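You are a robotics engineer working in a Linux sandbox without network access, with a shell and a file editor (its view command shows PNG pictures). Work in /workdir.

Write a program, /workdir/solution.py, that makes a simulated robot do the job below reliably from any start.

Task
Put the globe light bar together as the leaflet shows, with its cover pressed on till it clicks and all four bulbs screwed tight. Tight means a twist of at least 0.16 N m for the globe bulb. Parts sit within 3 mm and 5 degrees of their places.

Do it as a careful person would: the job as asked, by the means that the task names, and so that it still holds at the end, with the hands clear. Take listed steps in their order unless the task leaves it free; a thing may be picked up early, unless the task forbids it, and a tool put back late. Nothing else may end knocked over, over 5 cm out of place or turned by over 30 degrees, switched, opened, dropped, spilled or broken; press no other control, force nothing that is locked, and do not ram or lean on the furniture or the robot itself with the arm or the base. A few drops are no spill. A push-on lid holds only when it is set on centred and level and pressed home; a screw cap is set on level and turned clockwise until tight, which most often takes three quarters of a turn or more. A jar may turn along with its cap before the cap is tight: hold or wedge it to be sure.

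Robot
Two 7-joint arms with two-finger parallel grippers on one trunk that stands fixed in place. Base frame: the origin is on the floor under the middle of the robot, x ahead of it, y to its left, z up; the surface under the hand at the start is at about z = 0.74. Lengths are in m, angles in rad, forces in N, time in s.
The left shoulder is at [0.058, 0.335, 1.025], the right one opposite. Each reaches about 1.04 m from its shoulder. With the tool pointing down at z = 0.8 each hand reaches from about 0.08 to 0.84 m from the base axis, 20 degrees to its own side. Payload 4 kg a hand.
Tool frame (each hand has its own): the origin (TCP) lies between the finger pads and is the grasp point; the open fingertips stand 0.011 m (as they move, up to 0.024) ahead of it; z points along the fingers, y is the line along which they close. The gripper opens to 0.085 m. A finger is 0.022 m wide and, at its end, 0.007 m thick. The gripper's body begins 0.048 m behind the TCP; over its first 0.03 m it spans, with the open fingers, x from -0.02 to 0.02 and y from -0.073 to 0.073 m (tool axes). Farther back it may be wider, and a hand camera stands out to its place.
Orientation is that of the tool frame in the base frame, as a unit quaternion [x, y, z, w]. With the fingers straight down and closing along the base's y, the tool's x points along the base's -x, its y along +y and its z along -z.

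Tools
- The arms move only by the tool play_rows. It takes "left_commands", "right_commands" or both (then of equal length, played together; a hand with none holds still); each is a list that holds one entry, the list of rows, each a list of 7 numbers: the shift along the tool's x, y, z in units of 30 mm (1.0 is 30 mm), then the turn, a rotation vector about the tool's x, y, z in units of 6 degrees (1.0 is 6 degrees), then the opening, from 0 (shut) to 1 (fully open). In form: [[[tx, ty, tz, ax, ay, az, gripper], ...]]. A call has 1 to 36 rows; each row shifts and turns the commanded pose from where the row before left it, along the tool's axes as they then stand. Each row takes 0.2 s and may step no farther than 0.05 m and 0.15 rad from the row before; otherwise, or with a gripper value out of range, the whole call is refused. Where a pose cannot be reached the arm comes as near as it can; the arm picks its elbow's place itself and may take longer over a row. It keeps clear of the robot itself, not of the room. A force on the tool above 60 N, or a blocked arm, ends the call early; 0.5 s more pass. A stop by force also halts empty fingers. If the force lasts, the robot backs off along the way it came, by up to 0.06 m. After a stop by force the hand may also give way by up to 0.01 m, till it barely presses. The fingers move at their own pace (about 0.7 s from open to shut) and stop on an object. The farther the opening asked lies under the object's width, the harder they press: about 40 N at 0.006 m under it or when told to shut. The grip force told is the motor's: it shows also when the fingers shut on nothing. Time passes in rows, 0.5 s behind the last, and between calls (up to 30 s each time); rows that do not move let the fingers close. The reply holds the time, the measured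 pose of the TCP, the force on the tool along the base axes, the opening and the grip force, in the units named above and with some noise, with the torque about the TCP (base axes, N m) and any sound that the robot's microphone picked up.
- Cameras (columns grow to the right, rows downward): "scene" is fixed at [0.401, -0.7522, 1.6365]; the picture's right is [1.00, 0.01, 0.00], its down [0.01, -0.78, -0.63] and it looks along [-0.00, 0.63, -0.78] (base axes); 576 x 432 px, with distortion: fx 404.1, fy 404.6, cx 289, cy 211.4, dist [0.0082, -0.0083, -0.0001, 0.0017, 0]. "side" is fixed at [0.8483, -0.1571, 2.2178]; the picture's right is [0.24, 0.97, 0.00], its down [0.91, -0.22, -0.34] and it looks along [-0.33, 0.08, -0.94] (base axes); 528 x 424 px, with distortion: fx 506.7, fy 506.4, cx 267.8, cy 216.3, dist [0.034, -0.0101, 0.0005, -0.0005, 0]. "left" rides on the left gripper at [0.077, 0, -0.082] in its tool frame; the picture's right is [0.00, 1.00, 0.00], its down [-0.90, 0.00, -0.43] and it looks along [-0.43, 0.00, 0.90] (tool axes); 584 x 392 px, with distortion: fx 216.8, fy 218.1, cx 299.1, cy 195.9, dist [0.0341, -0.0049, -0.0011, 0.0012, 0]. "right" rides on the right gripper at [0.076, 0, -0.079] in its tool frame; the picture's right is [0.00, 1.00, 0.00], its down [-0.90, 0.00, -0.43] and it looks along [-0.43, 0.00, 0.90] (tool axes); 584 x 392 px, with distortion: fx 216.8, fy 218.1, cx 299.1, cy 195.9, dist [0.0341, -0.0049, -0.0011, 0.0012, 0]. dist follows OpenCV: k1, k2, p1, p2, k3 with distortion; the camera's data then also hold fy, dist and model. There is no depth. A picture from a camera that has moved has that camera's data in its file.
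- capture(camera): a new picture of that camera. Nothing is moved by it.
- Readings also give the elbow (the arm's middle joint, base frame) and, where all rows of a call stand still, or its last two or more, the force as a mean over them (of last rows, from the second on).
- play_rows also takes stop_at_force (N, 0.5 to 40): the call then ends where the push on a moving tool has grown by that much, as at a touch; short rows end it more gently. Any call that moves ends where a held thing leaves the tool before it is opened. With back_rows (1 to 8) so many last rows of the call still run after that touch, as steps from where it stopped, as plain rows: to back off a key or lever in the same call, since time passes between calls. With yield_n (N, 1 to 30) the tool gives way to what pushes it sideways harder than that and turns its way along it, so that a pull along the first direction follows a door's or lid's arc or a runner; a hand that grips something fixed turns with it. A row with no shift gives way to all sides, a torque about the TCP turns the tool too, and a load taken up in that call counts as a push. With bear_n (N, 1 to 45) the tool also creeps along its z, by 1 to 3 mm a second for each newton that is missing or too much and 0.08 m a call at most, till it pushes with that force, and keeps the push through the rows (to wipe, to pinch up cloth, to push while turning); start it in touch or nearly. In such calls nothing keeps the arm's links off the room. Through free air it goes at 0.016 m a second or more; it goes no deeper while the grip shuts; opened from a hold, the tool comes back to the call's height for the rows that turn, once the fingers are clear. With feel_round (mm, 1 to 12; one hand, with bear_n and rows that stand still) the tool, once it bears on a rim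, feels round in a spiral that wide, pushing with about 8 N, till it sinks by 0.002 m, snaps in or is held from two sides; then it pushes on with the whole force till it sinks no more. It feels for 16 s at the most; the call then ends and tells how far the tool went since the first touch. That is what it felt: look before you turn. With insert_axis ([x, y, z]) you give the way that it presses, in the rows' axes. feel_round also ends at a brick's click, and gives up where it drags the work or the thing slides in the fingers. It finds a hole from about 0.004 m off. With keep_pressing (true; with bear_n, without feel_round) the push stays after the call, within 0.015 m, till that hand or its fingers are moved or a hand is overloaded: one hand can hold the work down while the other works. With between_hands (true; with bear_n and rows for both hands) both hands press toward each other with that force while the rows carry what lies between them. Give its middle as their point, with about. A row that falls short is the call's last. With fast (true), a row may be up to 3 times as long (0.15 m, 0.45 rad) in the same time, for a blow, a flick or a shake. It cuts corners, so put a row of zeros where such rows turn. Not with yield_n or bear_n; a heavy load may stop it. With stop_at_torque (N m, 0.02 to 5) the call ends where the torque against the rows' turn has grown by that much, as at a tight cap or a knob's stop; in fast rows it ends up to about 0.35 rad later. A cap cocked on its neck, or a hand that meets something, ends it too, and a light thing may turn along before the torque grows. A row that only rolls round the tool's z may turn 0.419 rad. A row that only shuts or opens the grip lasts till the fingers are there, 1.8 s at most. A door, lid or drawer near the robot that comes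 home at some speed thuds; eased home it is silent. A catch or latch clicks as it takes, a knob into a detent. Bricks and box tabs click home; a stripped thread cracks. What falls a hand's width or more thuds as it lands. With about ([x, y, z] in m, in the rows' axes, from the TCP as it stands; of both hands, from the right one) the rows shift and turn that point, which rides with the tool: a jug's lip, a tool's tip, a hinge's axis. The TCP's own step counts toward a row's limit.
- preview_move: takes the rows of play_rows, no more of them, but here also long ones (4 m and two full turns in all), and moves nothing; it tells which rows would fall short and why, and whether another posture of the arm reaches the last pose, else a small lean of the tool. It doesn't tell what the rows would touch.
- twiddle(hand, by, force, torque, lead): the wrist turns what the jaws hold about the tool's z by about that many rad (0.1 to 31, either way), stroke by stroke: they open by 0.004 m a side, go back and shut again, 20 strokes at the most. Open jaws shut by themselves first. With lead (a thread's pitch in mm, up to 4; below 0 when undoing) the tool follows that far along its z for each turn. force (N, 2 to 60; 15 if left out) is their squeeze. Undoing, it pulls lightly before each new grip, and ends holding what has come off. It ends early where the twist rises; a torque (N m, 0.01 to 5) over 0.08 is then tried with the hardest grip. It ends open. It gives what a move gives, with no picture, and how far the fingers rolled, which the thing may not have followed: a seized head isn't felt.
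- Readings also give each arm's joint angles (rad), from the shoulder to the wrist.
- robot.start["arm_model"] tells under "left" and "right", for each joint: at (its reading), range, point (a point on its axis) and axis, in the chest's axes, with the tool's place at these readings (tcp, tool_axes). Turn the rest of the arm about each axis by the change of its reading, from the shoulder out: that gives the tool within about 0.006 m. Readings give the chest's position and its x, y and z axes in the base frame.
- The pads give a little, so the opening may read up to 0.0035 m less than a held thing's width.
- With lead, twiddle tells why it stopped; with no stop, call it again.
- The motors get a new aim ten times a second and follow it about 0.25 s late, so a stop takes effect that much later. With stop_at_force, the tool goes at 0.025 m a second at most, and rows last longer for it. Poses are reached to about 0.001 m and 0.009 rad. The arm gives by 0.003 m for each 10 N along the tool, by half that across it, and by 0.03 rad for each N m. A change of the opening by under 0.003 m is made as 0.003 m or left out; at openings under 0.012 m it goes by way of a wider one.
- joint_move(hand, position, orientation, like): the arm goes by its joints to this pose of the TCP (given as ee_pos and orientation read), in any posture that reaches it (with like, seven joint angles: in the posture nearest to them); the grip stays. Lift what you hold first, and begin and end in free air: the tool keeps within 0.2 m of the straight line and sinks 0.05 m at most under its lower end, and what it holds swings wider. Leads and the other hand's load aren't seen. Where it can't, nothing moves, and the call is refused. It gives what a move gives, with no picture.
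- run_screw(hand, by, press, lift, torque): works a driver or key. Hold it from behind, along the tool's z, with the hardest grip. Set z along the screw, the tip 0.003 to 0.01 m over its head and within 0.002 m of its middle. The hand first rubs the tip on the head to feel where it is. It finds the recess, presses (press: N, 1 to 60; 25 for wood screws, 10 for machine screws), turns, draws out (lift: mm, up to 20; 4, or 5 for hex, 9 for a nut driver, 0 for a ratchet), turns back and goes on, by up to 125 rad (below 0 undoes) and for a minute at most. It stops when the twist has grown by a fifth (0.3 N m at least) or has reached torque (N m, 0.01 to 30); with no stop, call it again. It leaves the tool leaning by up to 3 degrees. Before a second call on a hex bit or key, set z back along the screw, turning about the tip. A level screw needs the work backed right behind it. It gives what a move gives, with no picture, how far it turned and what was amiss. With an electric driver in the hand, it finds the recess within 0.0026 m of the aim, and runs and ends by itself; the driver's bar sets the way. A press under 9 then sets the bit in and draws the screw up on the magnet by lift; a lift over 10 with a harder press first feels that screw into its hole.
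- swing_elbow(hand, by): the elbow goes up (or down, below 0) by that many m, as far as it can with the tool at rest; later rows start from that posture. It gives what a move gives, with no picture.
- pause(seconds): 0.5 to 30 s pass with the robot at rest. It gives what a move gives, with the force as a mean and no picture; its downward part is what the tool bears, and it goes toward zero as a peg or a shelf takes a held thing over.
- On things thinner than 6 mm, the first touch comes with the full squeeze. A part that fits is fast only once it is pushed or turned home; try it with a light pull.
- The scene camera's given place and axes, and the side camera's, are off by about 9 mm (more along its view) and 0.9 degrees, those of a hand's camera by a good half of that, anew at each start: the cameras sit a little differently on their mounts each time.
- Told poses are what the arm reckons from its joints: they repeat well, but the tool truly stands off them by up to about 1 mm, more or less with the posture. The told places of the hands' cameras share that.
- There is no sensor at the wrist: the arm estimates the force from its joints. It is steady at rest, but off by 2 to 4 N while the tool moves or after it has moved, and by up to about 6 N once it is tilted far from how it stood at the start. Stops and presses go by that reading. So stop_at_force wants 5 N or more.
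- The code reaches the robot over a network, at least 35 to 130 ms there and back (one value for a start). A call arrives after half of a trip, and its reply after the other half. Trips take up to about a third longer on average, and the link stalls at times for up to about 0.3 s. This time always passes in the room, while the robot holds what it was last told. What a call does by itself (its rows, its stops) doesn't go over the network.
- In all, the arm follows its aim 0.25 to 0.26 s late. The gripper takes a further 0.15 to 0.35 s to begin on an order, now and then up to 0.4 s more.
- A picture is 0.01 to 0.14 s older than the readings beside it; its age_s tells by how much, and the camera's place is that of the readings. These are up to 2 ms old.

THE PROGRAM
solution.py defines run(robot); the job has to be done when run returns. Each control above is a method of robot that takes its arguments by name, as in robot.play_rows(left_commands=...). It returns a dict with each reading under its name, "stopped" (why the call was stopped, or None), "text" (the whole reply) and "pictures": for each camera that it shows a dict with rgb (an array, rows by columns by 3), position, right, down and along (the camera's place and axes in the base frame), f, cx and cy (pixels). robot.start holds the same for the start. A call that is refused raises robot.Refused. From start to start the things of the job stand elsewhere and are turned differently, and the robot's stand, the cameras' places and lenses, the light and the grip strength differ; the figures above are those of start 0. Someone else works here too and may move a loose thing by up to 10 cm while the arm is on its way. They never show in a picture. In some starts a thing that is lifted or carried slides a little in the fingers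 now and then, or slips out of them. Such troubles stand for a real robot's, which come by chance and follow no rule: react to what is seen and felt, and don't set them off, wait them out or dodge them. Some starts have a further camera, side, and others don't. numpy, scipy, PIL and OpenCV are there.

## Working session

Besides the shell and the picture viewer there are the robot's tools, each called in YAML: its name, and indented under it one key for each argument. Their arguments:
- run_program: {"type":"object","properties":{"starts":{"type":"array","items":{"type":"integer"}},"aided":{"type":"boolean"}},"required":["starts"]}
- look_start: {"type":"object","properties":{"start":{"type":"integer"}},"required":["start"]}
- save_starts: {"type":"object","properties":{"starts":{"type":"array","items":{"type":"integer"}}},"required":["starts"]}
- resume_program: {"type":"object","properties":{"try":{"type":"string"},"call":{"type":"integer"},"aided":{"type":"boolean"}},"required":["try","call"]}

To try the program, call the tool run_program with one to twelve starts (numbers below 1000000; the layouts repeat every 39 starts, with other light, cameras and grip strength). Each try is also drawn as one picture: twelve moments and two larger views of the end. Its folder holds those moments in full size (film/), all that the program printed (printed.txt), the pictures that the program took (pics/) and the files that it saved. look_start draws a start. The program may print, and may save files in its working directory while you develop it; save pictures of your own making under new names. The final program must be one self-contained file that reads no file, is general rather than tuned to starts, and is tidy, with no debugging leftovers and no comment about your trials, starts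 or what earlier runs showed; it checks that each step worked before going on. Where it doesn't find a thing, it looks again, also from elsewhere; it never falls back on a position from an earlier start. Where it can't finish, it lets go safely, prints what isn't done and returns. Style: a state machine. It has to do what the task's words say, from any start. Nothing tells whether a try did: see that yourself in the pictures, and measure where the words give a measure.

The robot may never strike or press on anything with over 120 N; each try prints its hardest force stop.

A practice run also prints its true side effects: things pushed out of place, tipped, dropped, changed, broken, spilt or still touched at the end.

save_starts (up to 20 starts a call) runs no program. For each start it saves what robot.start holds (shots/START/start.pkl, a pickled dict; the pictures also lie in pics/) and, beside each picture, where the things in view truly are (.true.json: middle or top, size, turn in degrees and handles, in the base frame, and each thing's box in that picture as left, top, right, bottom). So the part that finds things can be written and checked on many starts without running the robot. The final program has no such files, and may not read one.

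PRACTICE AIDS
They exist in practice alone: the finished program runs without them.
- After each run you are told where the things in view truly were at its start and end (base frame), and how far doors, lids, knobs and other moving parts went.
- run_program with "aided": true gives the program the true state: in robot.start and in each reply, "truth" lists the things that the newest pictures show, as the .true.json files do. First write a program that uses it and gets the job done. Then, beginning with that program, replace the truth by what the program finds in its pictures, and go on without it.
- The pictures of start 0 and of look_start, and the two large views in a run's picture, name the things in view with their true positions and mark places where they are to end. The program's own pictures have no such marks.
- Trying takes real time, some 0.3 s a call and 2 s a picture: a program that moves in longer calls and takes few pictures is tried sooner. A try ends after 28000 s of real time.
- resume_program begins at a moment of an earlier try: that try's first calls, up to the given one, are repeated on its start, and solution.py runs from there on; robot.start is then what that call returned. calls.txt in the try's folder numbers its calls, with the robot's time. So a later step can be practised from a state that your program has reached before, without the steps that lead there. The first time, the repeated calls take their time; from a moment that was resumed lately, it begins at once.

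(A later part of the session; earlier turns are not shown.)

```bash
cd /workdir && cat src/20_fit.py src/30_find.py
```

```text
# --------------------------------------------------------------- edge models
# An edge sample is a row of point, tangent, outward direction and tone. The tone weighs
# red, green, blue and a golden hue so that the inside reads higher; ANY takes either side.

ANY = (0.0, 0.0, 0.0, 0.0)
PALE = (0.7, -0.4, 0.7, 0.0)
BRASS = (0.9, 0.3, -0.6, 0.0)
NOT_BLUE = (0.0, 0.0, -1.0, 0.0)
YELLOW = (0.5, 0.5, -1.0, 0.0)
COPPER = (1.0, -0.3, -0.7, 0.0)
GOLDEN = (0.0, 0.0, 0.0, 1.0)
NO_EDGES = np.zeros((0, 13))


def samples(points, tangent, outward, tone):
    return np.hstack([np.broadcast_to(part, (len(points), np.shape(part)[-1]))
                      for part in (points, tangent, outward, tone)])


def spokes(count, normal=UP):
    """Unit vectors all round a normal."""
    angles = (np.arange(count) + 0.5) * 2 * np.pi / count
    flat = np.column_stack([np.cos(angles), np.sin(angles), np.zeros(count)])
    return flat @ turn_between(UP, normal + 1e-6).T


def circle(middle, radius, tone, count=32, normal=UP):
    out = spokes(count, normal)
    return samples(np.add(middle, radius * out), np.cross(normal, out), out, tone)


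def line(start, end, outward, tone, count):
    start, end = np.array(start, float), np.array(end, float)
    shares = (np.arange(count)[:, None] + 0.9) / (count + 0.8)
    return samples(start + shares * (end - start), unit(end - start), outward, tone)


def oblong(middle, half_x, half_y, tone, count_x, count_y):
    x, y = X_AXIS * half_x, Y_AXIS * half_y
    return np.vstack([part for s in (-1, 1) for part in (
        line(middle + s * y - x, middle + s * y + x, s * Y_AXIS, tone, count_x),
        line(middle + s * x - y, middle + s * x + y, s * X_AXIS, tone, count_y))])


def flanks(eye, low, high, tone, count):
    """The two outline edges of a cone from (radius, z) low to (radius, z) high."""
    (r0, z0), (r1, z1) = low, high
    radius_at_eye = r0 + (r1 - r0) * (eye[2] - z0) / (z1 - z0)
    opening = radius_at_eye / np.hypot(eye[0], eye[1])
    if abs(opening) > 0.97:
        return NO_EDGES
    angles = np.arctan2(eye[1], eye[0]) + np.arccos(opening) * np.array([-1, 1])
    outs = np.column_stack([np.cos(angles), np.sin(angles), np.zeros(2)])
    return np.vstack([line(out * r0 + UP * z0, out * r1 + UP * z1, out, tone, count)
                      for out in outs])


def rim(eye, radius, z, way, tone):
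    """Where a cylinder's end, facing up or down by way, stands against the background."""
    edges = circle(UP * z, radius, tone)
    wall_seen = np.sum((eye - edges[:, :3]) * edges[:, 6:9], 1) > 0
    edges[:, 6:9] += way * UP
    return edges[wall_seen != ((eye[2] - z) * way > 0)]


def box_outline(eye, middle, half, tone, count):
    """The edges of a box at which a seen face meets an unseen one."""
    edges = [NO_EDGES]
    for i, j, a, b in ((i, (i + 1) % 3, a, b) for i in range(3) for a in (-1, 1) for b in (-1, 1)):
        first, second, along = a * np.eye(3)[i], b * np.eye(3)[j], np.eye(3)[3 - i - j] * half
        point = middle + (first + second) * half
        if ((eye - point) @ first) * ((eye - point) @ second) < 0:
            edges.append(line(point - along, point + along, first + second, tone, count))
    return np.vstack(edges)


def holder_outline(eye):
    parts = [flanks(eye, (0.0135, 0.02), (0.0135, 0.043), PALE, 5),
             box_outline(eye, UP * 0.008, np.array([0.0157, 0.0157, 0.0077]), PALE, 14)]
    if unit(eye - UP * HOLDER_HEIGHT)[2] > 0.3:
        return parts + [outline("socket", eye)]
    return parts + [rim(eye, 0.0135, HOLDER_HEIGHT, 1, PALE)]


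def sleeve_outline(eye):
    """Both its ends are alike. From a steep angle its face shows, and the far end of its bore."""
    way, near, far = (1, SLEEVE_HEIGHT, 0.0) if eye[2] > SLEEVE_HEIGHT / 2 else (-1, 0.0, SLEEVE_HEIGHT)
    if way * unit(eye - UP * near)[2] < 0.45:
        return [flanks(eye, (0.0177, 0.001), (0.0177, 0.025), GOLDEN, 6),
                rim(eye, 0.0177, near, way, GOLDEN), rim(eye, 0.0173, far, -way, GOLDEN)]
    bore = circle(UP * far, 0.0146, np.negative(GOLDEN))
    through = bore[:, :3] + (eye - bore[:, :3]) * (near - far) / (eye[2] - far)
    return [flanks(eye, (0.0177, 0.001), (0.0177, 0.025), ANY, 5), rim(eye, 0.0175, far, -way, ANY),
            circle(UP * near, 0.0178, BRASS), circle(UP * (near - way * 0.0006), 0.0142, np.negative(BRASS)),
            bore[np.hypot(through[:, 0], through[:, 1]) < 0.013]]


def outline(kind, eye):
    """The edges that a thing shows to an eye, all in the thing's own frame."""
    if kind == "holder":
        parts = holder_outline(eye)
    elif kind == "socket":
        parts = [circle(UP * (HOLDER_HEIGHT - 0.0012), 0.0088, NOT_BLUE),
                 circle(UP * HOLDER_HEIGHT, 0.0135, PALE)]
    elif kind == "sleeve":
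        parts = sleeve_outline(eye)
    elif kind == "globe":
        share = GLOBE ** 2 / (eye @ eye)
        parts = [circle(eye * share, GLOBE * np.sqrt(1 - share), PALE, 48, unit(eye))]
    elif kind == "bulb":
        globe, collar = outline("globe", eye), circle(UP * -0.033, 0.0083, PALE, 20)
        collar[:, 6:9] = -UP
        parts = [globe[globe[:, 2] > -0.02], collar[collar[:, :2] @ unit(eye)[:2] > 0.002],
                 flanks(eye, (0.0085, -0.033), (0.0128, -0.023), PALE, 5),
                 flanks(eye, (0.0068, -0.047), (0.0068, -0.034), ANY, 7)]
    elif kind == "cover":
        parts = [circle((u, 0, COVER_HEIGHT), 0.01455, ANY) for u in SLOTS]
        parts.append(oblong(UP * COVER_HEIGHT, 0.186, 0.0278, ANY, 50, 8))
    elif kind == "bar":
        parts = [oblong(np.array([u, 0, BAR_TOP]), 0.01675, 0.01675, ANY, 6, 6) for u in SLOTS]
        parts += [oblong(np.array([u, v, 0.005]), 0.012, 0.00285, COPPER, 4, 1)
                  for u in SLOTS for v in (-0.008, 0.008)]
        parts += [oblong(UP * BAR_TOP, 0.026, 0.008, YELLOW, 8, 4),
                  oblong(UP * BAR_TOP, 0.185, 0.0236, ANY, 36, 0)]
    elif kind == "rack":
        parts = [circle((u, 0, 0.0226), 0.0089, np.negative(BRASS)) for u in (-0.042, 0.042)]
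    else:
        left, right, rise = X_AXIS * -0.21, X_AXIS * 0.21, np.array([0, 0.14, 0.262])
        parts = [line(left, right, -rise, PALE, 40), line(left, left + rise, -X_AXIS, PALE, 20),
                 line(right, right + rise, X_AXIS, PALE, 20)]
    return np.vstack(parts)


class Trace:
    """A thing's edges in one view, with how strong an edge the picture has across each."""
    STEP = 0.25

    def __init__(self, kind, frame, view, others, reach):
        edges = outline(kind, local(frame, view.eye))
        solids = [Thing(kind, frame), *others] if kind in EXTENT and kind != "sleeve" else others
        edges = edges[view.shows(apply(frame, edges[:, :3]), solids)]
        self.view, self.points, tone = view, edges[:, :3], edges[:, 9:]
        if kind in KINDS and Thing(kind, frame).distance(view.tool[:3, 3]) < 0.015:
            tone = 0 * tone     # in the hand's shadow a part may be darker than what is behind it
        self.pixels, ahead, out = (
            view.project(apply(frame, self.points + 1e-4 * way))
            for way in (0, edges[:, 3:6], edges[:, 6:9]))
        tangent = unit(ahead - self.pixels)
        self.normals = tangent[:, ::-1] * [1, -1]
        self.normals *= np.sign(np.sum(self.normals * (out - self.pixels), 1))[:, None]
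        ticks = np.arange(-reach - 0.75, reach + 0.76, self.STEP)
        across = self.pixels[:, None] + ticks[:, None] * self.normals[:, None]
        colours = sum(read(view.layers, across + k * tangent[:, None], cv2.INTER_CUBIC)
                      for k in (-1, 0, 1)) / 3
        fall = colours[:, :-6] - colours[:, 6:]
        strength = np.where(tone.any(1)[:, None], np.sum(fall * tone[:, None], 2),
                            np.linalg.norm(fall[..., :3], axis=2) / 1.7)
        self.strength = np.maximum(strength, 0) * read(view.clear, across[:, 3:-3])
        self.ticks = ticks[3:-3]

    def offsets(self, frame, camera=None):
        """How far outward, in pixels, the edges lie if the thing has this frame instead."""
        pixels = self.view.project(apply(frame, self.points), camera)
        return np.sum((pixels - self.pixels) * self.normals, 1)

    def support(self, offsets):
        """The picture's support, from 0 to 1, for each edge at its offset."""
        index = np.round((offsets - self.ticks[0]) / self.STEP).astype(int)
        inside = (index >= 0) & (index < len(self.ticks))
        strength = self.strength[np.arange(len(self.points)), np.where(inside, index, 0)]
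        return inside * strength / (strength + 15)

    def nearest(self, offsets, width):
        """The offset of the edge that lies next to each, and a weight for it."""
        middle = self.strength[:, 1:-1]
        before, after = self.strength[:, :-2], self.strength[:, 2:]
        peak = (middle >= before) & (middle > after)
        places = self.ticks[1:-1] + self.STEP * peak * (before - after) / (
            2 * np.minimum(before + after - 2 * middle, -1e-6))
        weights = peak * middle ** 2 / (middle ** 2 + 12 ** 2) / (
            1 + ((places - offsets[:, None]) / width) ** 2) ** 2
        rows, best = np.arange(len(offsets)), (weights * np.sqrt(middle)).argmax(1)
        return places[rows, best], weights[rows, best]


def settle(traces, offsets_for, spread, values, widths):
    """Least squares on the nearest edges; spread says how far each value may be off."""
    free = np.flatnonzero(spread)
    for width in widths:
        offsets = offsets_for(values)
        slopes = np.column_stack([
            (np.concatenate(offsets_for(values + 1e-5 * np.eye(len(values))[k]))
             - np.concatenate(offsets)) / 1e-5 * spread[k] for k in free])
        found = [trace.nearest(offset, width) for trace, offset in zip(traces, offsets)]
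        wanted, weights = (np.concatenate(part) for part in zip(*found))
        weighed = slopes.T * weights / (0.8 + width) ** 2
        values = values.copy()
        values[free] += spread[free] * np.linalg.solve(
            weighed @ slopes + np.eye(len(free)),
            weighed @ (wanted - np.concatenate(offsets)) - values[free] / spread[free])
    return values


@dataclass
class Fit:
    frame: np.ndarray
    quality: float      # the share of its edges that the pictures confirm
    count: int          # how many edge samples were in sight

    @property
    def evidence(self):
        return (self.quality - 0.35) * self.count


def fit(kind, frame, views, spread, others=(), pivot=None):
    """Move a thing's model onto the pictures' edges.

    The spread gives, for a shift and a turn in the pivot's axes, how far it may be off.
    """
    spread = np.array(spread, float)
    pivot = pose(frame[:3, 3]) if pivot is None else pivot
    held = inverse(pivot) @ frame

    def frame_for(values):
        return pivot @ twist(values) @ held

    def offsets_for(values):
        return [trace.offsets(frame_for(values)) for trace in traces]

    values, random = np.zeros(6), np.random.default_rng(0)
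    far = 2.5 * (spread[:3].max() + spread[3:].max() * min(EXTENT.get(kind, 0.02), 0.2))
    for search in (True, False):
        reaches = [np.clip(far / view.scale(frame[:3, 3]), 4, 40) if search else 4 for view in views]
        traces = [Trace(kind, frame_for(values), view, others, reach)
                  for view, reach in zip(views, reaches)]
        traces = [trace for trace in traces if len(trace.points)]
        count = sum(len(trace.points) for trace in traces)
        if count < 10:
            return Fit(frame, 0.0, count)
        if search:
            slopes = [np.array(s) / 1e-5 for s in zip(*map(offsets_for, 1e-5 * np.eye(6)))]
            best = np.zeros((1, 6))
            for size, number in ((1.2, 1500), (0.35, 600), (0.12, 400)):
                tried = np.vstack([best, np.resize(best, (number, 6))
                                   + random.normal(size=(number, 6)) * spread * size])
                score = sum(trace.support(tried @ slope).sum(1)
                            for trace, slope in zip(traces, slopes)) / count
                score -= 0.004 * np.sum((tried / (spread + 1e-9)) ** 2, 1)
                best = tried[np.argsort(-score)[:12]]
            values = best[0]
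        values = settle(traces, offsets_for, spread, values, (1.5, 1.0, 0.7))
    quality = sum(trace.nearest(offset, 1.5)[1].sum()
                  for trace, offset in zip(traces, offsets_for(values))) / count
    return Fit(frame_for(values), quality, count)


def calibrate(views, bar):
    """The camera's true mount and the bar's frame, from views of the bar from several sides."""
    traces = []
    for view in views:
        first = find_bar([view], bar[:3, 3], 0.04, yaw_of(bar) + np.arange(-0.06, 0.07, 0.02))[0]
        alone = fit("bar", first, [view], (0.002, 0.002, 0.005, 0.01, 0.01, 0.01))
        if alone.quality > 0.35 and alone.count > 100:
            trace = Trace("bar", alone.frame, view, (), 3)
            traces.append((trace, trace.nearest(np.zeros(len(trace.points)), 1.0)))
    if len(traces) < 3:
        return None

    def misses(values):
        return np.concatenate([
            np.sqrt(weights) * (trace.offsets(bar @ twist(values[:6]),
                                              trace.view.told @ twist(values[6:])) - wanted)
            for trace, (wanted, weights) in traces] + [3 * values / spread])

    spread = np.array([0.03, 0.03, 0.0004, 0.001, 0.001, 0.1] + [0.01] * 3 + [0.02] * 3)
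    values = least_squares(misses, np.zeros(12), x_scale=spread, loss="soft_l1").x
    return twist(values[6:]), bar @ twist(values[:6])


# ------------------------------------------------------------ finding things

def grid(middle, half, step, height):
    ticks = np.arange(-half, half + step / 2, step)
    x, y = np.meshgrid(middle[0] + ticks, middle[1] + ticks, indexing="ij")
    return np.stack([x, y, np.full_like(x, TABLE + height)], -1)


def match(views, template, reach, points, yaws):
    """The best frame and score for a flat template, given as (map, region, weight) terms."""
    step = points[1, 0, 0] - points[0, 0, 0]
    border = int(reach / step)
    wide = grid(points.mean((0, 1)), (len(points) // 2 + border) * step, step, points[0, 0, 2] - TABLE)
    pixels = [view.project(wide) for view in views]
    sights = [read(view.clear, where) for view, where in zip(views, pixels)]
    x, y = grid((0, 0), border * step, step, 0).transpose(2, 0, 1)[:2]
    layers = {name: sum((2 * read(getattr(view, name), where) - 1) * sight
                        for view, where, sight in zip(views, pixels, sights)) / (sum(sights) + 0.2)
              for name, _, _ in template(x, y)}
    best = (-np.inf, None)
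    for yaw in yaws:
        kernels = {name: 0 for name in layers}
        for name, region, weight in template(x * np.cos(yaw) + y * np.sin(yaw),
                                             y * np.cos(yaw) - x * np.sin(yaw)):
            kernels[name] = kernels[name] + region * weight / region.sum()
        score = sum(cv2.matchTemplate(layers[name], kernel.astype(np.float32), cv2.TM_CCORR)
                    for name, kernel in kernels.items())
        i, j = np.unravel_index(score.argmax(), score.shape)
        if score[i, j] > best[0]:
            best = (score[i, j], flat_pose(*wide[i + border, j + border, :2], TABLE, yaw))
    return best[1], best[0]


def within(values, middle, half):
    return np.abs(np.abs(values) - middle) < half


def bar_template(u, v):
    racks = within(u, RACKS[1][0], 0.065) & within(v - RACKS[1][1], 0, 0.017)
    label = within(u, 0, 0.024) & within(v, 0, 0.008)
    return (("mat", within(u, 0, 0.185) & within(v, 0, 0.021), -0.25),
            ("mat", within(u, 0, 0.185) & within(v, 0.036, 0.009), 0.2),
            ("mat", racks, -0.15), ("warm", racks, 0.1), ("warm", label, 0.15),
            ("warm", within(np.abs(u) - 0.095, 0.0475, 0.012) & within(v, 0, 0.011), 0.1),
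            ("warm", within(u, 0.095, 0.025) & within(v, 0, 0.02), -0.15))


def cover_template(u, v):
    from_hole = np.hypot(np.abs(np.abs(u) - 0.095) - 0.0475, v)
    plate = within(u, 0, 0.184) & within(v, 0, 0.026) & (from_hole > 0.016)
    round_it = within(u, 0, 0.202) & within(v, 0, 0.044)
    return (("mat", plate, -0.35), ("pale", plate & (from_hole < 0.025), 0.25),
            ("pale", from_hole < 0.012, -0.25), ("warm", plate, -0.1),
            ("mat", round_it & (np.abs(v) > 0.032), 0.25),
            ("mat", round_it & (np.abs(u) > 0.19), 0.1))


def leaflet_template(u, v):
    return (("white", within(u, 0, 0.2) & within(v - 0.05, 0, 0.042), 0.4),
            ("mat", within(u, 0, 0.2) & within(v - 0.015, 0, 0.012), -0.15),
            ("mat", within(u, 0, 0.2) & within(v + 0.015, 0, 0.012), 0.25),
            ("mat", within(u, 0.24, 0.02) & within(v - 0.01, 0, 0.02), 0.2))


def find_bar(views, middle, half, yaws):
    step = 0.002 if half < 0.1 else 0.005
    return match(views, bar_template, 0.41, grid(middle, half, step, BAR_TOP), yaws)


def find_cover(views, middle, half):
    points = grid(middle, half, 0.003, COVER_HEIGHT)
    return match(views, cover_template, 0.21, points, np.arange(0, np.pi, 0.03))


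def find_leaflet(views, bar):
    points = grid(apply(bar, (0, 0.17, 0)), 0.3, 0.006, 0)
    return match(views, leaflet_template, 0.27, points, yaw_of(bar) + np.arange(-0.7, 0.71, 0.04))


def lowest(values, share):
    """The mean of that share of each row which is lowest."""
    return np.sort(values, 1)[:, :max(1, int(share * values.shape[1]))].mean(1)


def upright_scores(kind, view, points):
    """How much the picture looks like a standing holder or sleeve with its top at each point."""
    def around(image, radius, drop=0.0, count=12):
        return view.value(image, points[:, None] + radius * spokes(count) - UP * drop)

    if kind == "holder":
        ring, mouth = lowest(around(view.pale, 0.0112), 0.6), around(view.pale, 0.0035, count=6).mean(1)
        body = 1 - around(view.mat, 0.011, 0.032, 8).mean(1)
        alone = 1 - lowest(around(view.white, 0.031, 0.03), 0.6)
        porcelain = 1 - lowest(around(view.warm, 0.012, 0.02), 0.5)
        return ramp((ring - mouth) / (ring + 0.3), 0, 0.5) * body * alone * porcelain
    gold = np.maximum(view.image[..., 0] - view.image[..., 2], 0) / 40
    ring, hole = lowest(around(gold, 0.016, count=16), 0.7), around(gold, 0.009).mean(1)
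    outside = lowest(around(gold, 0.026), 0.6)
    dark = 1 - around(view.white, 0.008).mean(1)
    return (ring - 0.6 * hole - outside) / (ring + 0.4) * dark * 1.5


def lying_scores(kind, view, points):
    """How much the picture looks like a part on its side with its middle at each point."""
    toward = unit(view.eye - points)
    side = unit(np.cross(toward, (0.01, 1, 0)))
    flat = spokes(16)
    disc = flat[:, :1] * side[:, None] + flat[:, 1:2] * np.cross(toward, side)[:, None]

    def around(image, radius):
        return view.value(image, points[:, None] + radius * disc)

    if kind == "bulb":
        inner, outer = around(view.pale, 0.021), around(view.pale, 0.029)
        edge = np.clip((inner - outer) / (inner + 0.2) * 2, 0, 1).mean(1)
        return lowest(around(view.white, 0.009), 0.3) * np.sqrt(edge * np.minimum(lowest(inner, 0.25) * 2, 1))
    cue = view.warm if kind == "sleeve" else view.white
    inside = np.mean([around(cue, radius).mean(1) for radius in (0.006, 0.012, 0.016, 0.02)], 0)
    return inside - 1.5 * lowest(around(cue, 0.034), 0.7)


def spot_parts(kind, lying, view, middle, half):
    """Likely places for the middles of standing or lying parts of a kind, best first."""
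    size = KINDS[kind]
    height = size.rest if lying else 2 * size.middle
    points = grid(middle, half, 0.002, height).reshape(-1, 3)
    cue = view.warm if kind == "sleeve" else view.white
    ring = {"holder": 0.011, "sleeve": 0.016, "bulb": 0.015}[kind] * spokes(4)
    points = points[view.value(view.clear, points[:, None])[:, 0] > 0.99]
    points = points[view.value(cue, points[:, None] + ring).mean(1) > 0.3]
    scores, found = (lying_scores if lying else upright_scores)(kind, view, points), []
    while len(found) < 30 and scores.max(initial=0) > 0.4:
        best = points[scores.argmax()]
        found.append(best if lying else best - UP * size.middle)
        scores[np.linalg.norm(points - best, axis=1) < 0.025] = 0
    return found


def bulb_frame(middle, toward_base):
    return pose(middle, turn_between(UP, -toward_base + 1e-6))


def bulb_directions(view, middle, others):
    """Likely directions from a bulb's globe to its base, which rests on the table or on a thing."""
    azimuths, droops = np.meshgrid(np.arange(0, 2 * np.pi, 0.05), np.arange(KINDS["bulb"].slope, -0.7, -0.04))
    ways = np.stack([np.cos(azimuths) * np.cos(droops), np.sin(azimuths) * np.cos(droops),
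                     -np.sin(droops)], -1)
    along = np.array([0.024, 0.027, 0.030, 0.036, 0.040, 0.044, 0.047])[:, None]
    radius = np.interp(along, (0.023, 0.033, 0.034), (0.0128, 0.0085, 0.0068))
    axis = middle + along * ways[..., None, :]
    free = (clearance(axis, others) > radius[:, 0] - 0.0015).all(-1)
    resting = free & (free.cumsum(0) == 1)
    ways, axis = ways[resting], axis[resting]
    side = unit(np.cross(ways, view.eye - middle))[:, None]

    def edge(points, across):
        step = view.value(view.image, points + 0.0012 * across) - view.value(view.image, points - 0.0012 * across)
        strength = np.linalg.norm(step, axis=-1) * view.value(view.clear, points)
        return (strength / (strength + 40)).mean(-1)

    collar = (middle + 0.033 * ways + 0.008 * np.cross(side[:, 0], ways))[:, None]
    score = (edge(axis + radius * side, side) + edge(axis - radius * side, side)
             + 0.5 * edge(collar + np.array([[-0.003], [0], [0.003]]) * side, ways[:, None])
             + np.minimum(view.value(view.pale, axis[:, 1:3]), 0.6).mean(-1)
             - view.value(view.mat, axis).mean(-1))
    found = []
    while len(found) < 3 and score.max(initial=-9) > -9:
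        found.append(ways[score.argmax()])
        score[ways @ found[-1] > 0.96] = -9
    return found or [UP]


def measure_bulb(middle, view, others, known=None):
    """Fit a lying bulb. The direction known for its base is kept unless the picture speaks against it."""
    globe = fit("globe", pose(middle), [view], (0.002, 0.002, 0, 0, 0, 0), others).frame[:3, 3]
    kept = [] if known is None else [-known.frame[:3, 2]]
    fits = []
    for bonus, ways in ((8, kept), (0, bulb_directions(view, globe, others))):
        for way in ways:
            propped = -way[2] < np.sin(KINDS["bulb"].slope) - 0.01
            found = fit("bulb", bulb_frame(globe, way), [view], (0.0005, 0.0005, 0, 0, 0.04 * propped, 0.05),
                        others, flat_pose(*globe, np.arctan2(way[1], way[0])))
            fits.append((found.evidence + bonus, found))
    return max(fits, key=lambda item: item[0])[1]


def measure(kind, lying, middle, view, others, known=None):
    """Fit a part that stands or lies with its middle near a point; known is what was seen there before."""
    if kind == "bulb":
        return measure_bulb(middle, view, others, known)
    if not lying:
        yaws = np.arange(4 if kind == "holder" else 1) * np.pi / 8
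        frames = [flat_pose(*middle[:2], TABLE, yaw) for yaw in yaws]
    elif known is not None and known.toppled:
        frames = [shifted(known.frame, middle - known.middle)]
    else:
        toward_robot = np.arctan2(-middle[1], -middle[0])
        swings = np.arange(-7.5, 8) if kind == "holder" else np.arange(-3.5, 4)
        frames = [lying_frame(kind, middle, toward_robot + swing * np.pi / 8) for swing in swings]
    shift, spin = (0.0035, 0.15) if lying else (0.002, 0.15 * (kind == "holder"))
    spread = (shift, shift, 0, 0, 0, spin)
    best = max((fit(kind, frame, [view], spread, others, pose(middle)) for frame in frames),
               key=lambda found: found.evidence)
    if not lying:
        return best
    flat = fit(kind, best.frame, [view], spread, others, pose(middle))
    propped = fit(kind, flat.frame, [view], (0.002, 0.002, 0.002, 0.1, 0.1, 0.05), others, pose(middle))
    return propped if propped.quality > flat.quality + 0.1 else flat
```

```bash
cd /workdir && cat src/40_table.py src/50_arm.py
```

```text
# ----------------------------------------------------------------- the table

class Table:
    """What is known to be on the table, and where the room round it is free."""
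    CELL, HALF = 0.01, 0.9

    def __init__(self, bar, leaflet):
        self.bar, self.leaflet = Thing("bar", bar), Thing("leaflet", leaflet)
        self.parts = []
        self.slack = 0.0        # by how much the hand's margin may shrink where nothing else will do
        self.axes = bar
        self.cells = grid((0, 0), self.HALF, self.CELL, -TABLE)
        self.bare = np.zeros(self.cells.shape[:2], bool)

    def fixtures(self):
        racks = [Thing("rack", self.bar.frame @ pose((*rack, 0))) for rack in RACKS]
        return [self.bar, self.leaflet, *racks]

    def things(self, *but):
        return [thing for thing in self.fixtures() + self.parts if thing not in but]

    def loose(self, kind=None):
        return [part for part in self.parts if part.slot is None and kind in (None, part.kind)]

    def mounted(self, kind):
        return [part for part in self.parts if part.slot is not None and part.kind == kind]

    def open_slots(self, kind):
        taken = [part.slot for part in self.mounted(kind)]
        return [slot for slot in range(KINDS[kind].count) if slot not in taken]

    def seat(self, kind, slot):
        return self.bar.frame @ pose((0 if kind == "cover" else SLOTS[slot], 0, KINDS[kind].seat))

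    def map_mat(self, view):
        """Note where the mat is bare. Its rim counts as a wall, the rest at the back as clutter."""
        self.bare |= view.value(view.mat * view.clear, apply(self.axes, self.cells)) > 0.9
        wide = cv2.morphologyEx(self.bare.astype(np.uint8), cv2.MORPH_OPEN, np.ones((3, 3)))
        count, labels, stats, _ = cv2.connectedComponentsWithStats(wide)
        if count > 1:
            mat = self.cells[labels == 1 + stats[1:, cv2.CC_STAT_AREA].argmax()]
            self.low, self.high = np.percentile(mat[:, :2], (0.3, 99.7), axis=0)
        known = clearance(apply(self.axes, self.cells + UP * 0.002), self.things()) < 0.03
        clutter = ~self.bare & ~known & (self.cells[..., 1] > 0.2)
        clutter = cv2.morphologyEx(clutter.astype(np.uint8), cv2.MORPH_OPEN, np.ones((4, 4)))
        self.to_clutter = self.CELL * (cv2.distanceTransform(1 - clutter, cv2.DIST_L2, 5) - 0.5)

    def on_mat(self, points, margin=0.0):
        flat = local(self.axes, points)[..., :2]
        return ((flat > self.low + margin) & (flat < self.high - margin)).all(-1)

    def room(self, points, things):
        """For each point, the distance to the table top, the walls, the clutter and these things."""
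        u, v, z = np.moveaxis(local(self.axes, points), -1, 0)
        i, j = (np.clip(np.round((w + self.HALF) / self.CELL), 0, len(self.cells) - 1).astype(int)
                for w in (u, v))
        back = self.high[1] - np.where(z > 0.4, 0.18, 0.02)
        return np.minimum.reduce([z, u - self.low[0], self.high[0] - u, back - v,
                                  np.maximum(self.to_clutter[i, j], z - 0.14),
                                  clearance(points, things)])

    def hand_room(self, tools, gap, things):
        points, margins = hand_skin(round(gap, 3))
        return (self.room(np.stack([apply(tool, points) for tool in tools]), things) - margins).min()

    def shows_seated(self, view, kind, slot, quality):
        """Whether a picture shows a part in that slot, with at least that quality."""
        seat = self.seat(kind, slot)
        found = fit(kind, seat, [view], (0.001, 0.001, 0.002, 0.005, 0.005, 0.005), [self.bar])
        return found.quality > quality and found.count > 30 and abs(found.frame[2, 3] - seat[2, 3]) < 0.005

    def seek(self, kind, views, near, half):
        """Scan the newest of some pictures for a missing part, which may have fallen over or into a slot."""
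        view = views[-1]
        self.scan(view, [kind] if kind in ("holder", "sleeve") else [])
        if kind == "cover" and self.find_cover(views, near, half):
            return
        quality = 0.64 if kind == "cover" else 0.52     # the filled bar has much the cover's edges
        for slot in self.open_slots(kind):
            seat = self.seat(kind, slot)
            if np.linalg.norm(seat[:3, 3] - view.eye) < 0.36 and self.shows_seated(view, kind, slot, quality):
                self.parts.append(Thing(kind, seat, slot=slot))

    def scan(self, view, toppled=()):
        """Bring the loose holders, sleeves and bulbs in line with a hand camera's picture.

        The kinds given as toppled are also sought lying on their sides.
        """
        self.map_mat(view)
        small = [part for part in self.loose() if part.kind != "cover"]
        height = view.eye[2] - TABLE
        ahead = view.eye + view.frame[:3, 2] * height
        postures = [("bulb", True), ("holder", False), ("sleeve", False)] + [(kind, True) for kind in toppled]
        found = [self.examine(kind, lying, middle, view, small) for kind, lying in postures
                 for middle in spot_parts(kind, lying, view, ahead, min(0.4, 1.4 * height))]
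        found = [item for item in found if item]
        for part in small:
            if np.linalg.norm(part.middle - view.eye) < 0.3 and not any(
                    new.kind == part.kind and apart(new.frame, part.frame) < 0.004 for _, new in found):
                found += filter(None, [self.examine(part.kind, part.toppled, part.middle, view, small)])
        fresh = []
        for _, part in sorted(found, key=lambda item: -item[0]):
            if all(np.linalg.norm(part.middle - other.middle) > 0.028 for other in fresh):
                fresh.append(part)
        confirmed = [self.merge(part, small) for part in fresh]
        for part in small:
            middle = part.middle + 0.006 * spokes(6)
            if (part not in confirmed and np.linalg.norm(part.middle - view.eye) < 0.45
                    and view.shows(middle, self.things(part)).all()
                    and view.value(view.mat, middle).mean() > 0.8):
                self.parts.remove(part)
        return confirmed

    def examine(self, kind, lying, middle, view, known):
        """The quality and the part, if a picture bears out a part there, clear of the clutter at the back."""
        fixed, distance = self.things(*known), np.linalg.norm(middle - view.eye)
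        foot = np.array([[*middle[:2], TABLE + 0.002]])
        if (distance > 0.5 or not self.on_mat(middle, -0.02) or local(self.axes, middle)[1] > self.high[1] - 0.12
                or clearance(foot, fixed)[0] < 0.008 or not view.shows(middle[None], fixed)[0]):
            return None
        there = [part for part in known if np.linalg.norm(part.middle - middle) < 0.03]
        same = next((part for part in there if part.kind == kind), None)
        found = measure(kind, lying, middle, view, self.things(*there), same)
        toppled = lying and kind != "bulb"
        if found.quality < (0.65 if toppled and kind == "holder" else 0.5) or found.count < 30 - 8 * toppled:
            return None
        return found.quality, Thing(kind, found.frame, distance)

    def merge(self, part, known):
        """Enter a part that was just seen; a closer look counts for more than an earlier one."""
        for old in known:
            distance = np.linalg.norm(old.middle - part.middle)
            if distance < 0.025:
                if part.seen_from < 1.2 * old.seen_from or (distance > 0.008 and old.kind == part.kind):
                    old.kind, old.frame, old.seen_from = part.kind, part.frame, part.seen_from
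                return old
        self.parts.append(part)
        return part

    def find_cover(self, views, near, half):
        """Enter the cover, if these pictures show it within that distance of a point."""
        self.parts = [part for part in self.parts if part not in self.loose("cover")]
        frame, score = find_cover(views, near, half)
        found = fit("cover", frame, views, (0.003, 0.003, 0, 0, 0, 0.012), self.things())
        if score < 0.55 or found.quality < 0.45 or self.bar.distance(found.frame[:3, 3]) < 0.01:
            return None
        cover = Thing("cover", found.frame)
        self.parts = [part for part in self.parts
                      if part.slot is not None or cover.distance(part.middle) > 0.005] + [cover]
        return cover


# ------------------------------------------------------------------ the arms

FINGERS_DOWN = np.diag([1.0, -1.0, -1.0])
WRIST, FOREARM, UPPER_ARM = 0.3095, 0.314, 0.42
HOVER = 0.08            # the hand looks from this far above a grip or a seat


class Hindered(Exception):
    """A move did not end where it was meant to."""


class Unreachable(Hindered):
    """The arm has no way to a pose."""


def aimed(point, direction, facing):
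    """The tool at a point, along a direction, with its camera side toward the azimuth facing."""
    return pose(point, turn_between(-UP, direction) @ turn(UP * facing) @ FINGERS_DOWN)


def facing_of(tools):
    x, z = tools[..., :3, 0], tools[..., :3, 2]
    level = x + (z - UP) * (x[..., 2] / (1 - z[..., 2]))[..., None]
    return np.arctan2(level[..., 1], level[..., 0])


def alike(a, b):
    """Whether two tool poses lie about over one another and face the same way."""
    return np.linalg.norm((a - b)[:2, 3]) < 0.12 and abs(wrap(facing_of(a) - facing_of(b))) < 0.3


class Arm:
    """One arm with its hand and camera. Every move starts from the pose last read."""

    def __init__(self, robot, side, sounds):
        self.robot, self.side, self.sign = robot, side, 1 if side == "left" else -1
        model = robot.start["arm_model"][side]
        self.shoulder = np.add(robot.start["chest position"], model["point"][1])
        self.roll_sense = -np.sign(np.dot(model["axis"][6], model["tool_axes"][2]))
        self.mount = None       # how its camera truly sits, once calibrated
        self.bar = None         # the bar's frame as this arm reckons it
        self.sounds = sounds    # the snaps and pops heard so far, shared by both arms
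        self.fell_short = False
        self.note(robot.start)
        self.opening = FULL_GAP
        self.home = aimed((0.36, 0.38 * self.sign, 1.04), -UP, -2.0 * self.sign)

    def note(self, reply):
        self.reply = reply
        rotation = Rotation.from_quat(reply[self.side + "_orientation"]).as_matrix()
        self.tool = pose(reply[self.side + "_ee_pos"], rotation)
        self.gap = reply[self.side + "_finger_gap"]
        self.joints = reply[self.side + "_joint angles"]
        return self.listen(reply)

    def listen(self, reply):
        self.sounds += re.findall(r"\b(?:snap|pop)\b", reply["text"])
        return reply

    def look(self):
        picture = self.listen(self.robot.capture(camera=self.side))["pictures"][self.side]
        return View(picture, self.mount, self.tool, self.gap)

    @property
    def gripping(self):
        return self.gap > self.opening + 0.003

    @property
    def contorted(self):
        """Whether the wrist has flipped over, or the joints could not follow a move."""
        return self.fell_short or (self.joints[5] < 0 and abs(self.joints[4]) > 1.6)

    def holds(self, width):
        return self.gripping and -0.0045 < self.gap - width < 0.0025

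    def wrist(self, tools):
        return tools[..., :3, 3] - WRIST * tools[..., :3, 2] - self.shoulder

    def bearing(self, tools):
        """The forearm's azimuth, with the elbow held a little outward."""
        wrist = self.wrist(tools)
        return np.arctan2(wrist[..., 1], wrist[..., 0]) - 0.2 * self.sign

    def roll(self, tools):
        return wrap(facing_of(tools) - self.bearing(tools))

    def strain(self, tools, lift=0.0):
        """How awkward poses are for this arm, also when lifted; infinite where out of reach."""
        wrist = self.wrist(tools) + UP * lift
        length = np.linalg.norm(wrist, axis=-1)
        at_wrist = np.arccos(np.clip(
            (length ** 2 + FOREARM ** 2 - UPPER_ARM ** 2) / (2 * length * FOREARM), -1, 1))
        slope = np.arcsin(wrist[..., 2] / length) - at_wrist
        forearm = unit(wrist * (1, 1, 0)) * np.cos(slope)[..., None] + UP * np.sin(slope)[..., None]
        bend = np.arccos(np.clip(np.sum(forearm * tools[..., :3, 2], -1), -1, 1))
        tilt, roll = np.arccos(np.clip(-tools[..., 2, 2], -1, 1)), np.abs(self.roll(tools))
        cost = ((tilt / 0.6) ** 2 + 2 * ramp(length, 0.68, 0.73) + 2 * ramp(-length, -0.34, -0.27)
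                + ramp(roll, 2.2, 2.75) + ramp(-bend, -0.35, 0) + ramp(bend, 1.7, 2.0))
        crossed = (tools[..., 1, 3] * self.sign < -0.2) | (wrist[..., 1] * self.sign < -0.5)
        within = (length > 0.27) & (length < 0.728) & (roll < 2.75) & (bend < 2.0) & (tilt < 1.1)
        return np.where(within & ~crossed, cost, np.inf)

    def glide(self, start, goal, step=0.04):
        """The poses from start to goal, turning the way round that the last joint allows."""
        first = self.roll(start)
        if abs(first) > 2.6 and alike(start, self.tool):
            told = self.roll_sense * self.joints[6]
            first = told + wrap(first - told)
        swing = self.roll(goal) - first + self.bearing(goal) - self.bearing(start)
        if alike(start, goal):
            swing = wrap(swing)
        rotation = np.hypot(swing, np.linalg.norm(goal[:3, 2] - start[:3, 2]))
        for count in itertools.count(int(max(apart(start, goal) / step, rotation / 0.13)) + 1):
            poses = [aimed(start[:3, 3] + share * (goal - start)[:3, 3],
                           unit(start[:3, 2] + share * (goal - start)[:3, 2]),
                           facing_of(start) + share * swing)
                     for share in np.arange(1, count + 1) / count]
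            if max(angle_of(inverse(a) @ b) for a, b in zip([start] + poses, poses)) < 0.14:
                return poses

    def path(self, stops, step=0.04, start=None):
        """The poses through these stops, resting for a row at each."""
        poses, last = [], self.tool if start is None else start
        for stop in stops:
            poses += self.glide(last, stop, step)
            poses.append(poses[-1])
            last = stop
        return poses

    def rows(self, poses, start=None):
        starts = [self.tool if start is None else start, *poses]
        steps = [inverse(a) @ b for a, b in zip(starts, poses)]
        return [[*map(float, step[:3, 3] / 0.03),
                 *map(float, Rotation.from_matrix(step[:3, :3]).as_rotvec(degrees=True) / 6),
                 self.opening / FULL_GAP] for step in steps]

    def play(self, rows, **options):
        for first in range(0, len(rows), 36):
            commands = {self.side + "_commands": [rows[first:first + 36]]}
            if self.note(self.robot.play_rows(**commands, **options))["stopped"]:
                break
        return self.reply

    def can_follow(self, poses):
        """Whether the robot expects to follow these poses."""
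        few = poses[::-int(np.ceil(len(poses) / 36))][::-1]
        try:
            reply = self.robot.preview_move(**{self.side + "_commands": [self.rows(few)]})
        except self.robot.Refused:
            return True
        return "would fall short" not in reply["text"]

    def move(self, *stops, step=0.04):
        for _ in range(3):
            if self.play(self.rows(self.path(stops, step)))["stopped"]:
                raise Hindered(self.reply["stopped"])
            stops = stops[-1:]
            miss = inverse(self.tool) @ stops[0]
            if np.linalg.norm(miss[:3, 3]) < 0.004 and angle_of(miss) < 0.03:
                return
            if np.linalg.norm(miss[:3, 3]) > 0.03 or angle_of(miss) > 0.2:
                break
        self.fell_short = True
        raise Unreachable("the arm fell short")

    def go_home_by_joints(self):
        """Take the home pose in the arm's usual posture. This needs free air all round."""
        like = [*self.joints[:4], 0.0, 1.3, float(self.roll_sense * self.roll(self.home))]
        self.note(self.robot.joint_move(
            hand=self.side, position=self.home[:3, 3].tolist(), like=like,
            orientation=Rotation.from_matrix(self.home[:3, :3]).as_quat().tolist()))

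    def lower(self, depth, force=8.0, step=0.004):
        """Go straight down until something is touched, and tell whether it was."""
        rows = self.rows(self.glide(self.tool, raised(self.tool, -depth), step))
        return bool(self.play(rows, stop_at_force=force)["stopped"])

    def settle_at(self, goal, points):
        """Come down to a pose till these points of the tool frame are right to a hair."""
        for _ in range(3):
            self.move(raised(goal, 0.009), goal, step=0.01)
            if np.abs(apply(self.tool, points) - apply(goal, points))[:, :2].max() < 0.00035:
                return

    def set_gap(self, gap):
        self.opening = min(gap, FULL_GAP)
        self.play(self.rows([self.tool]))
```

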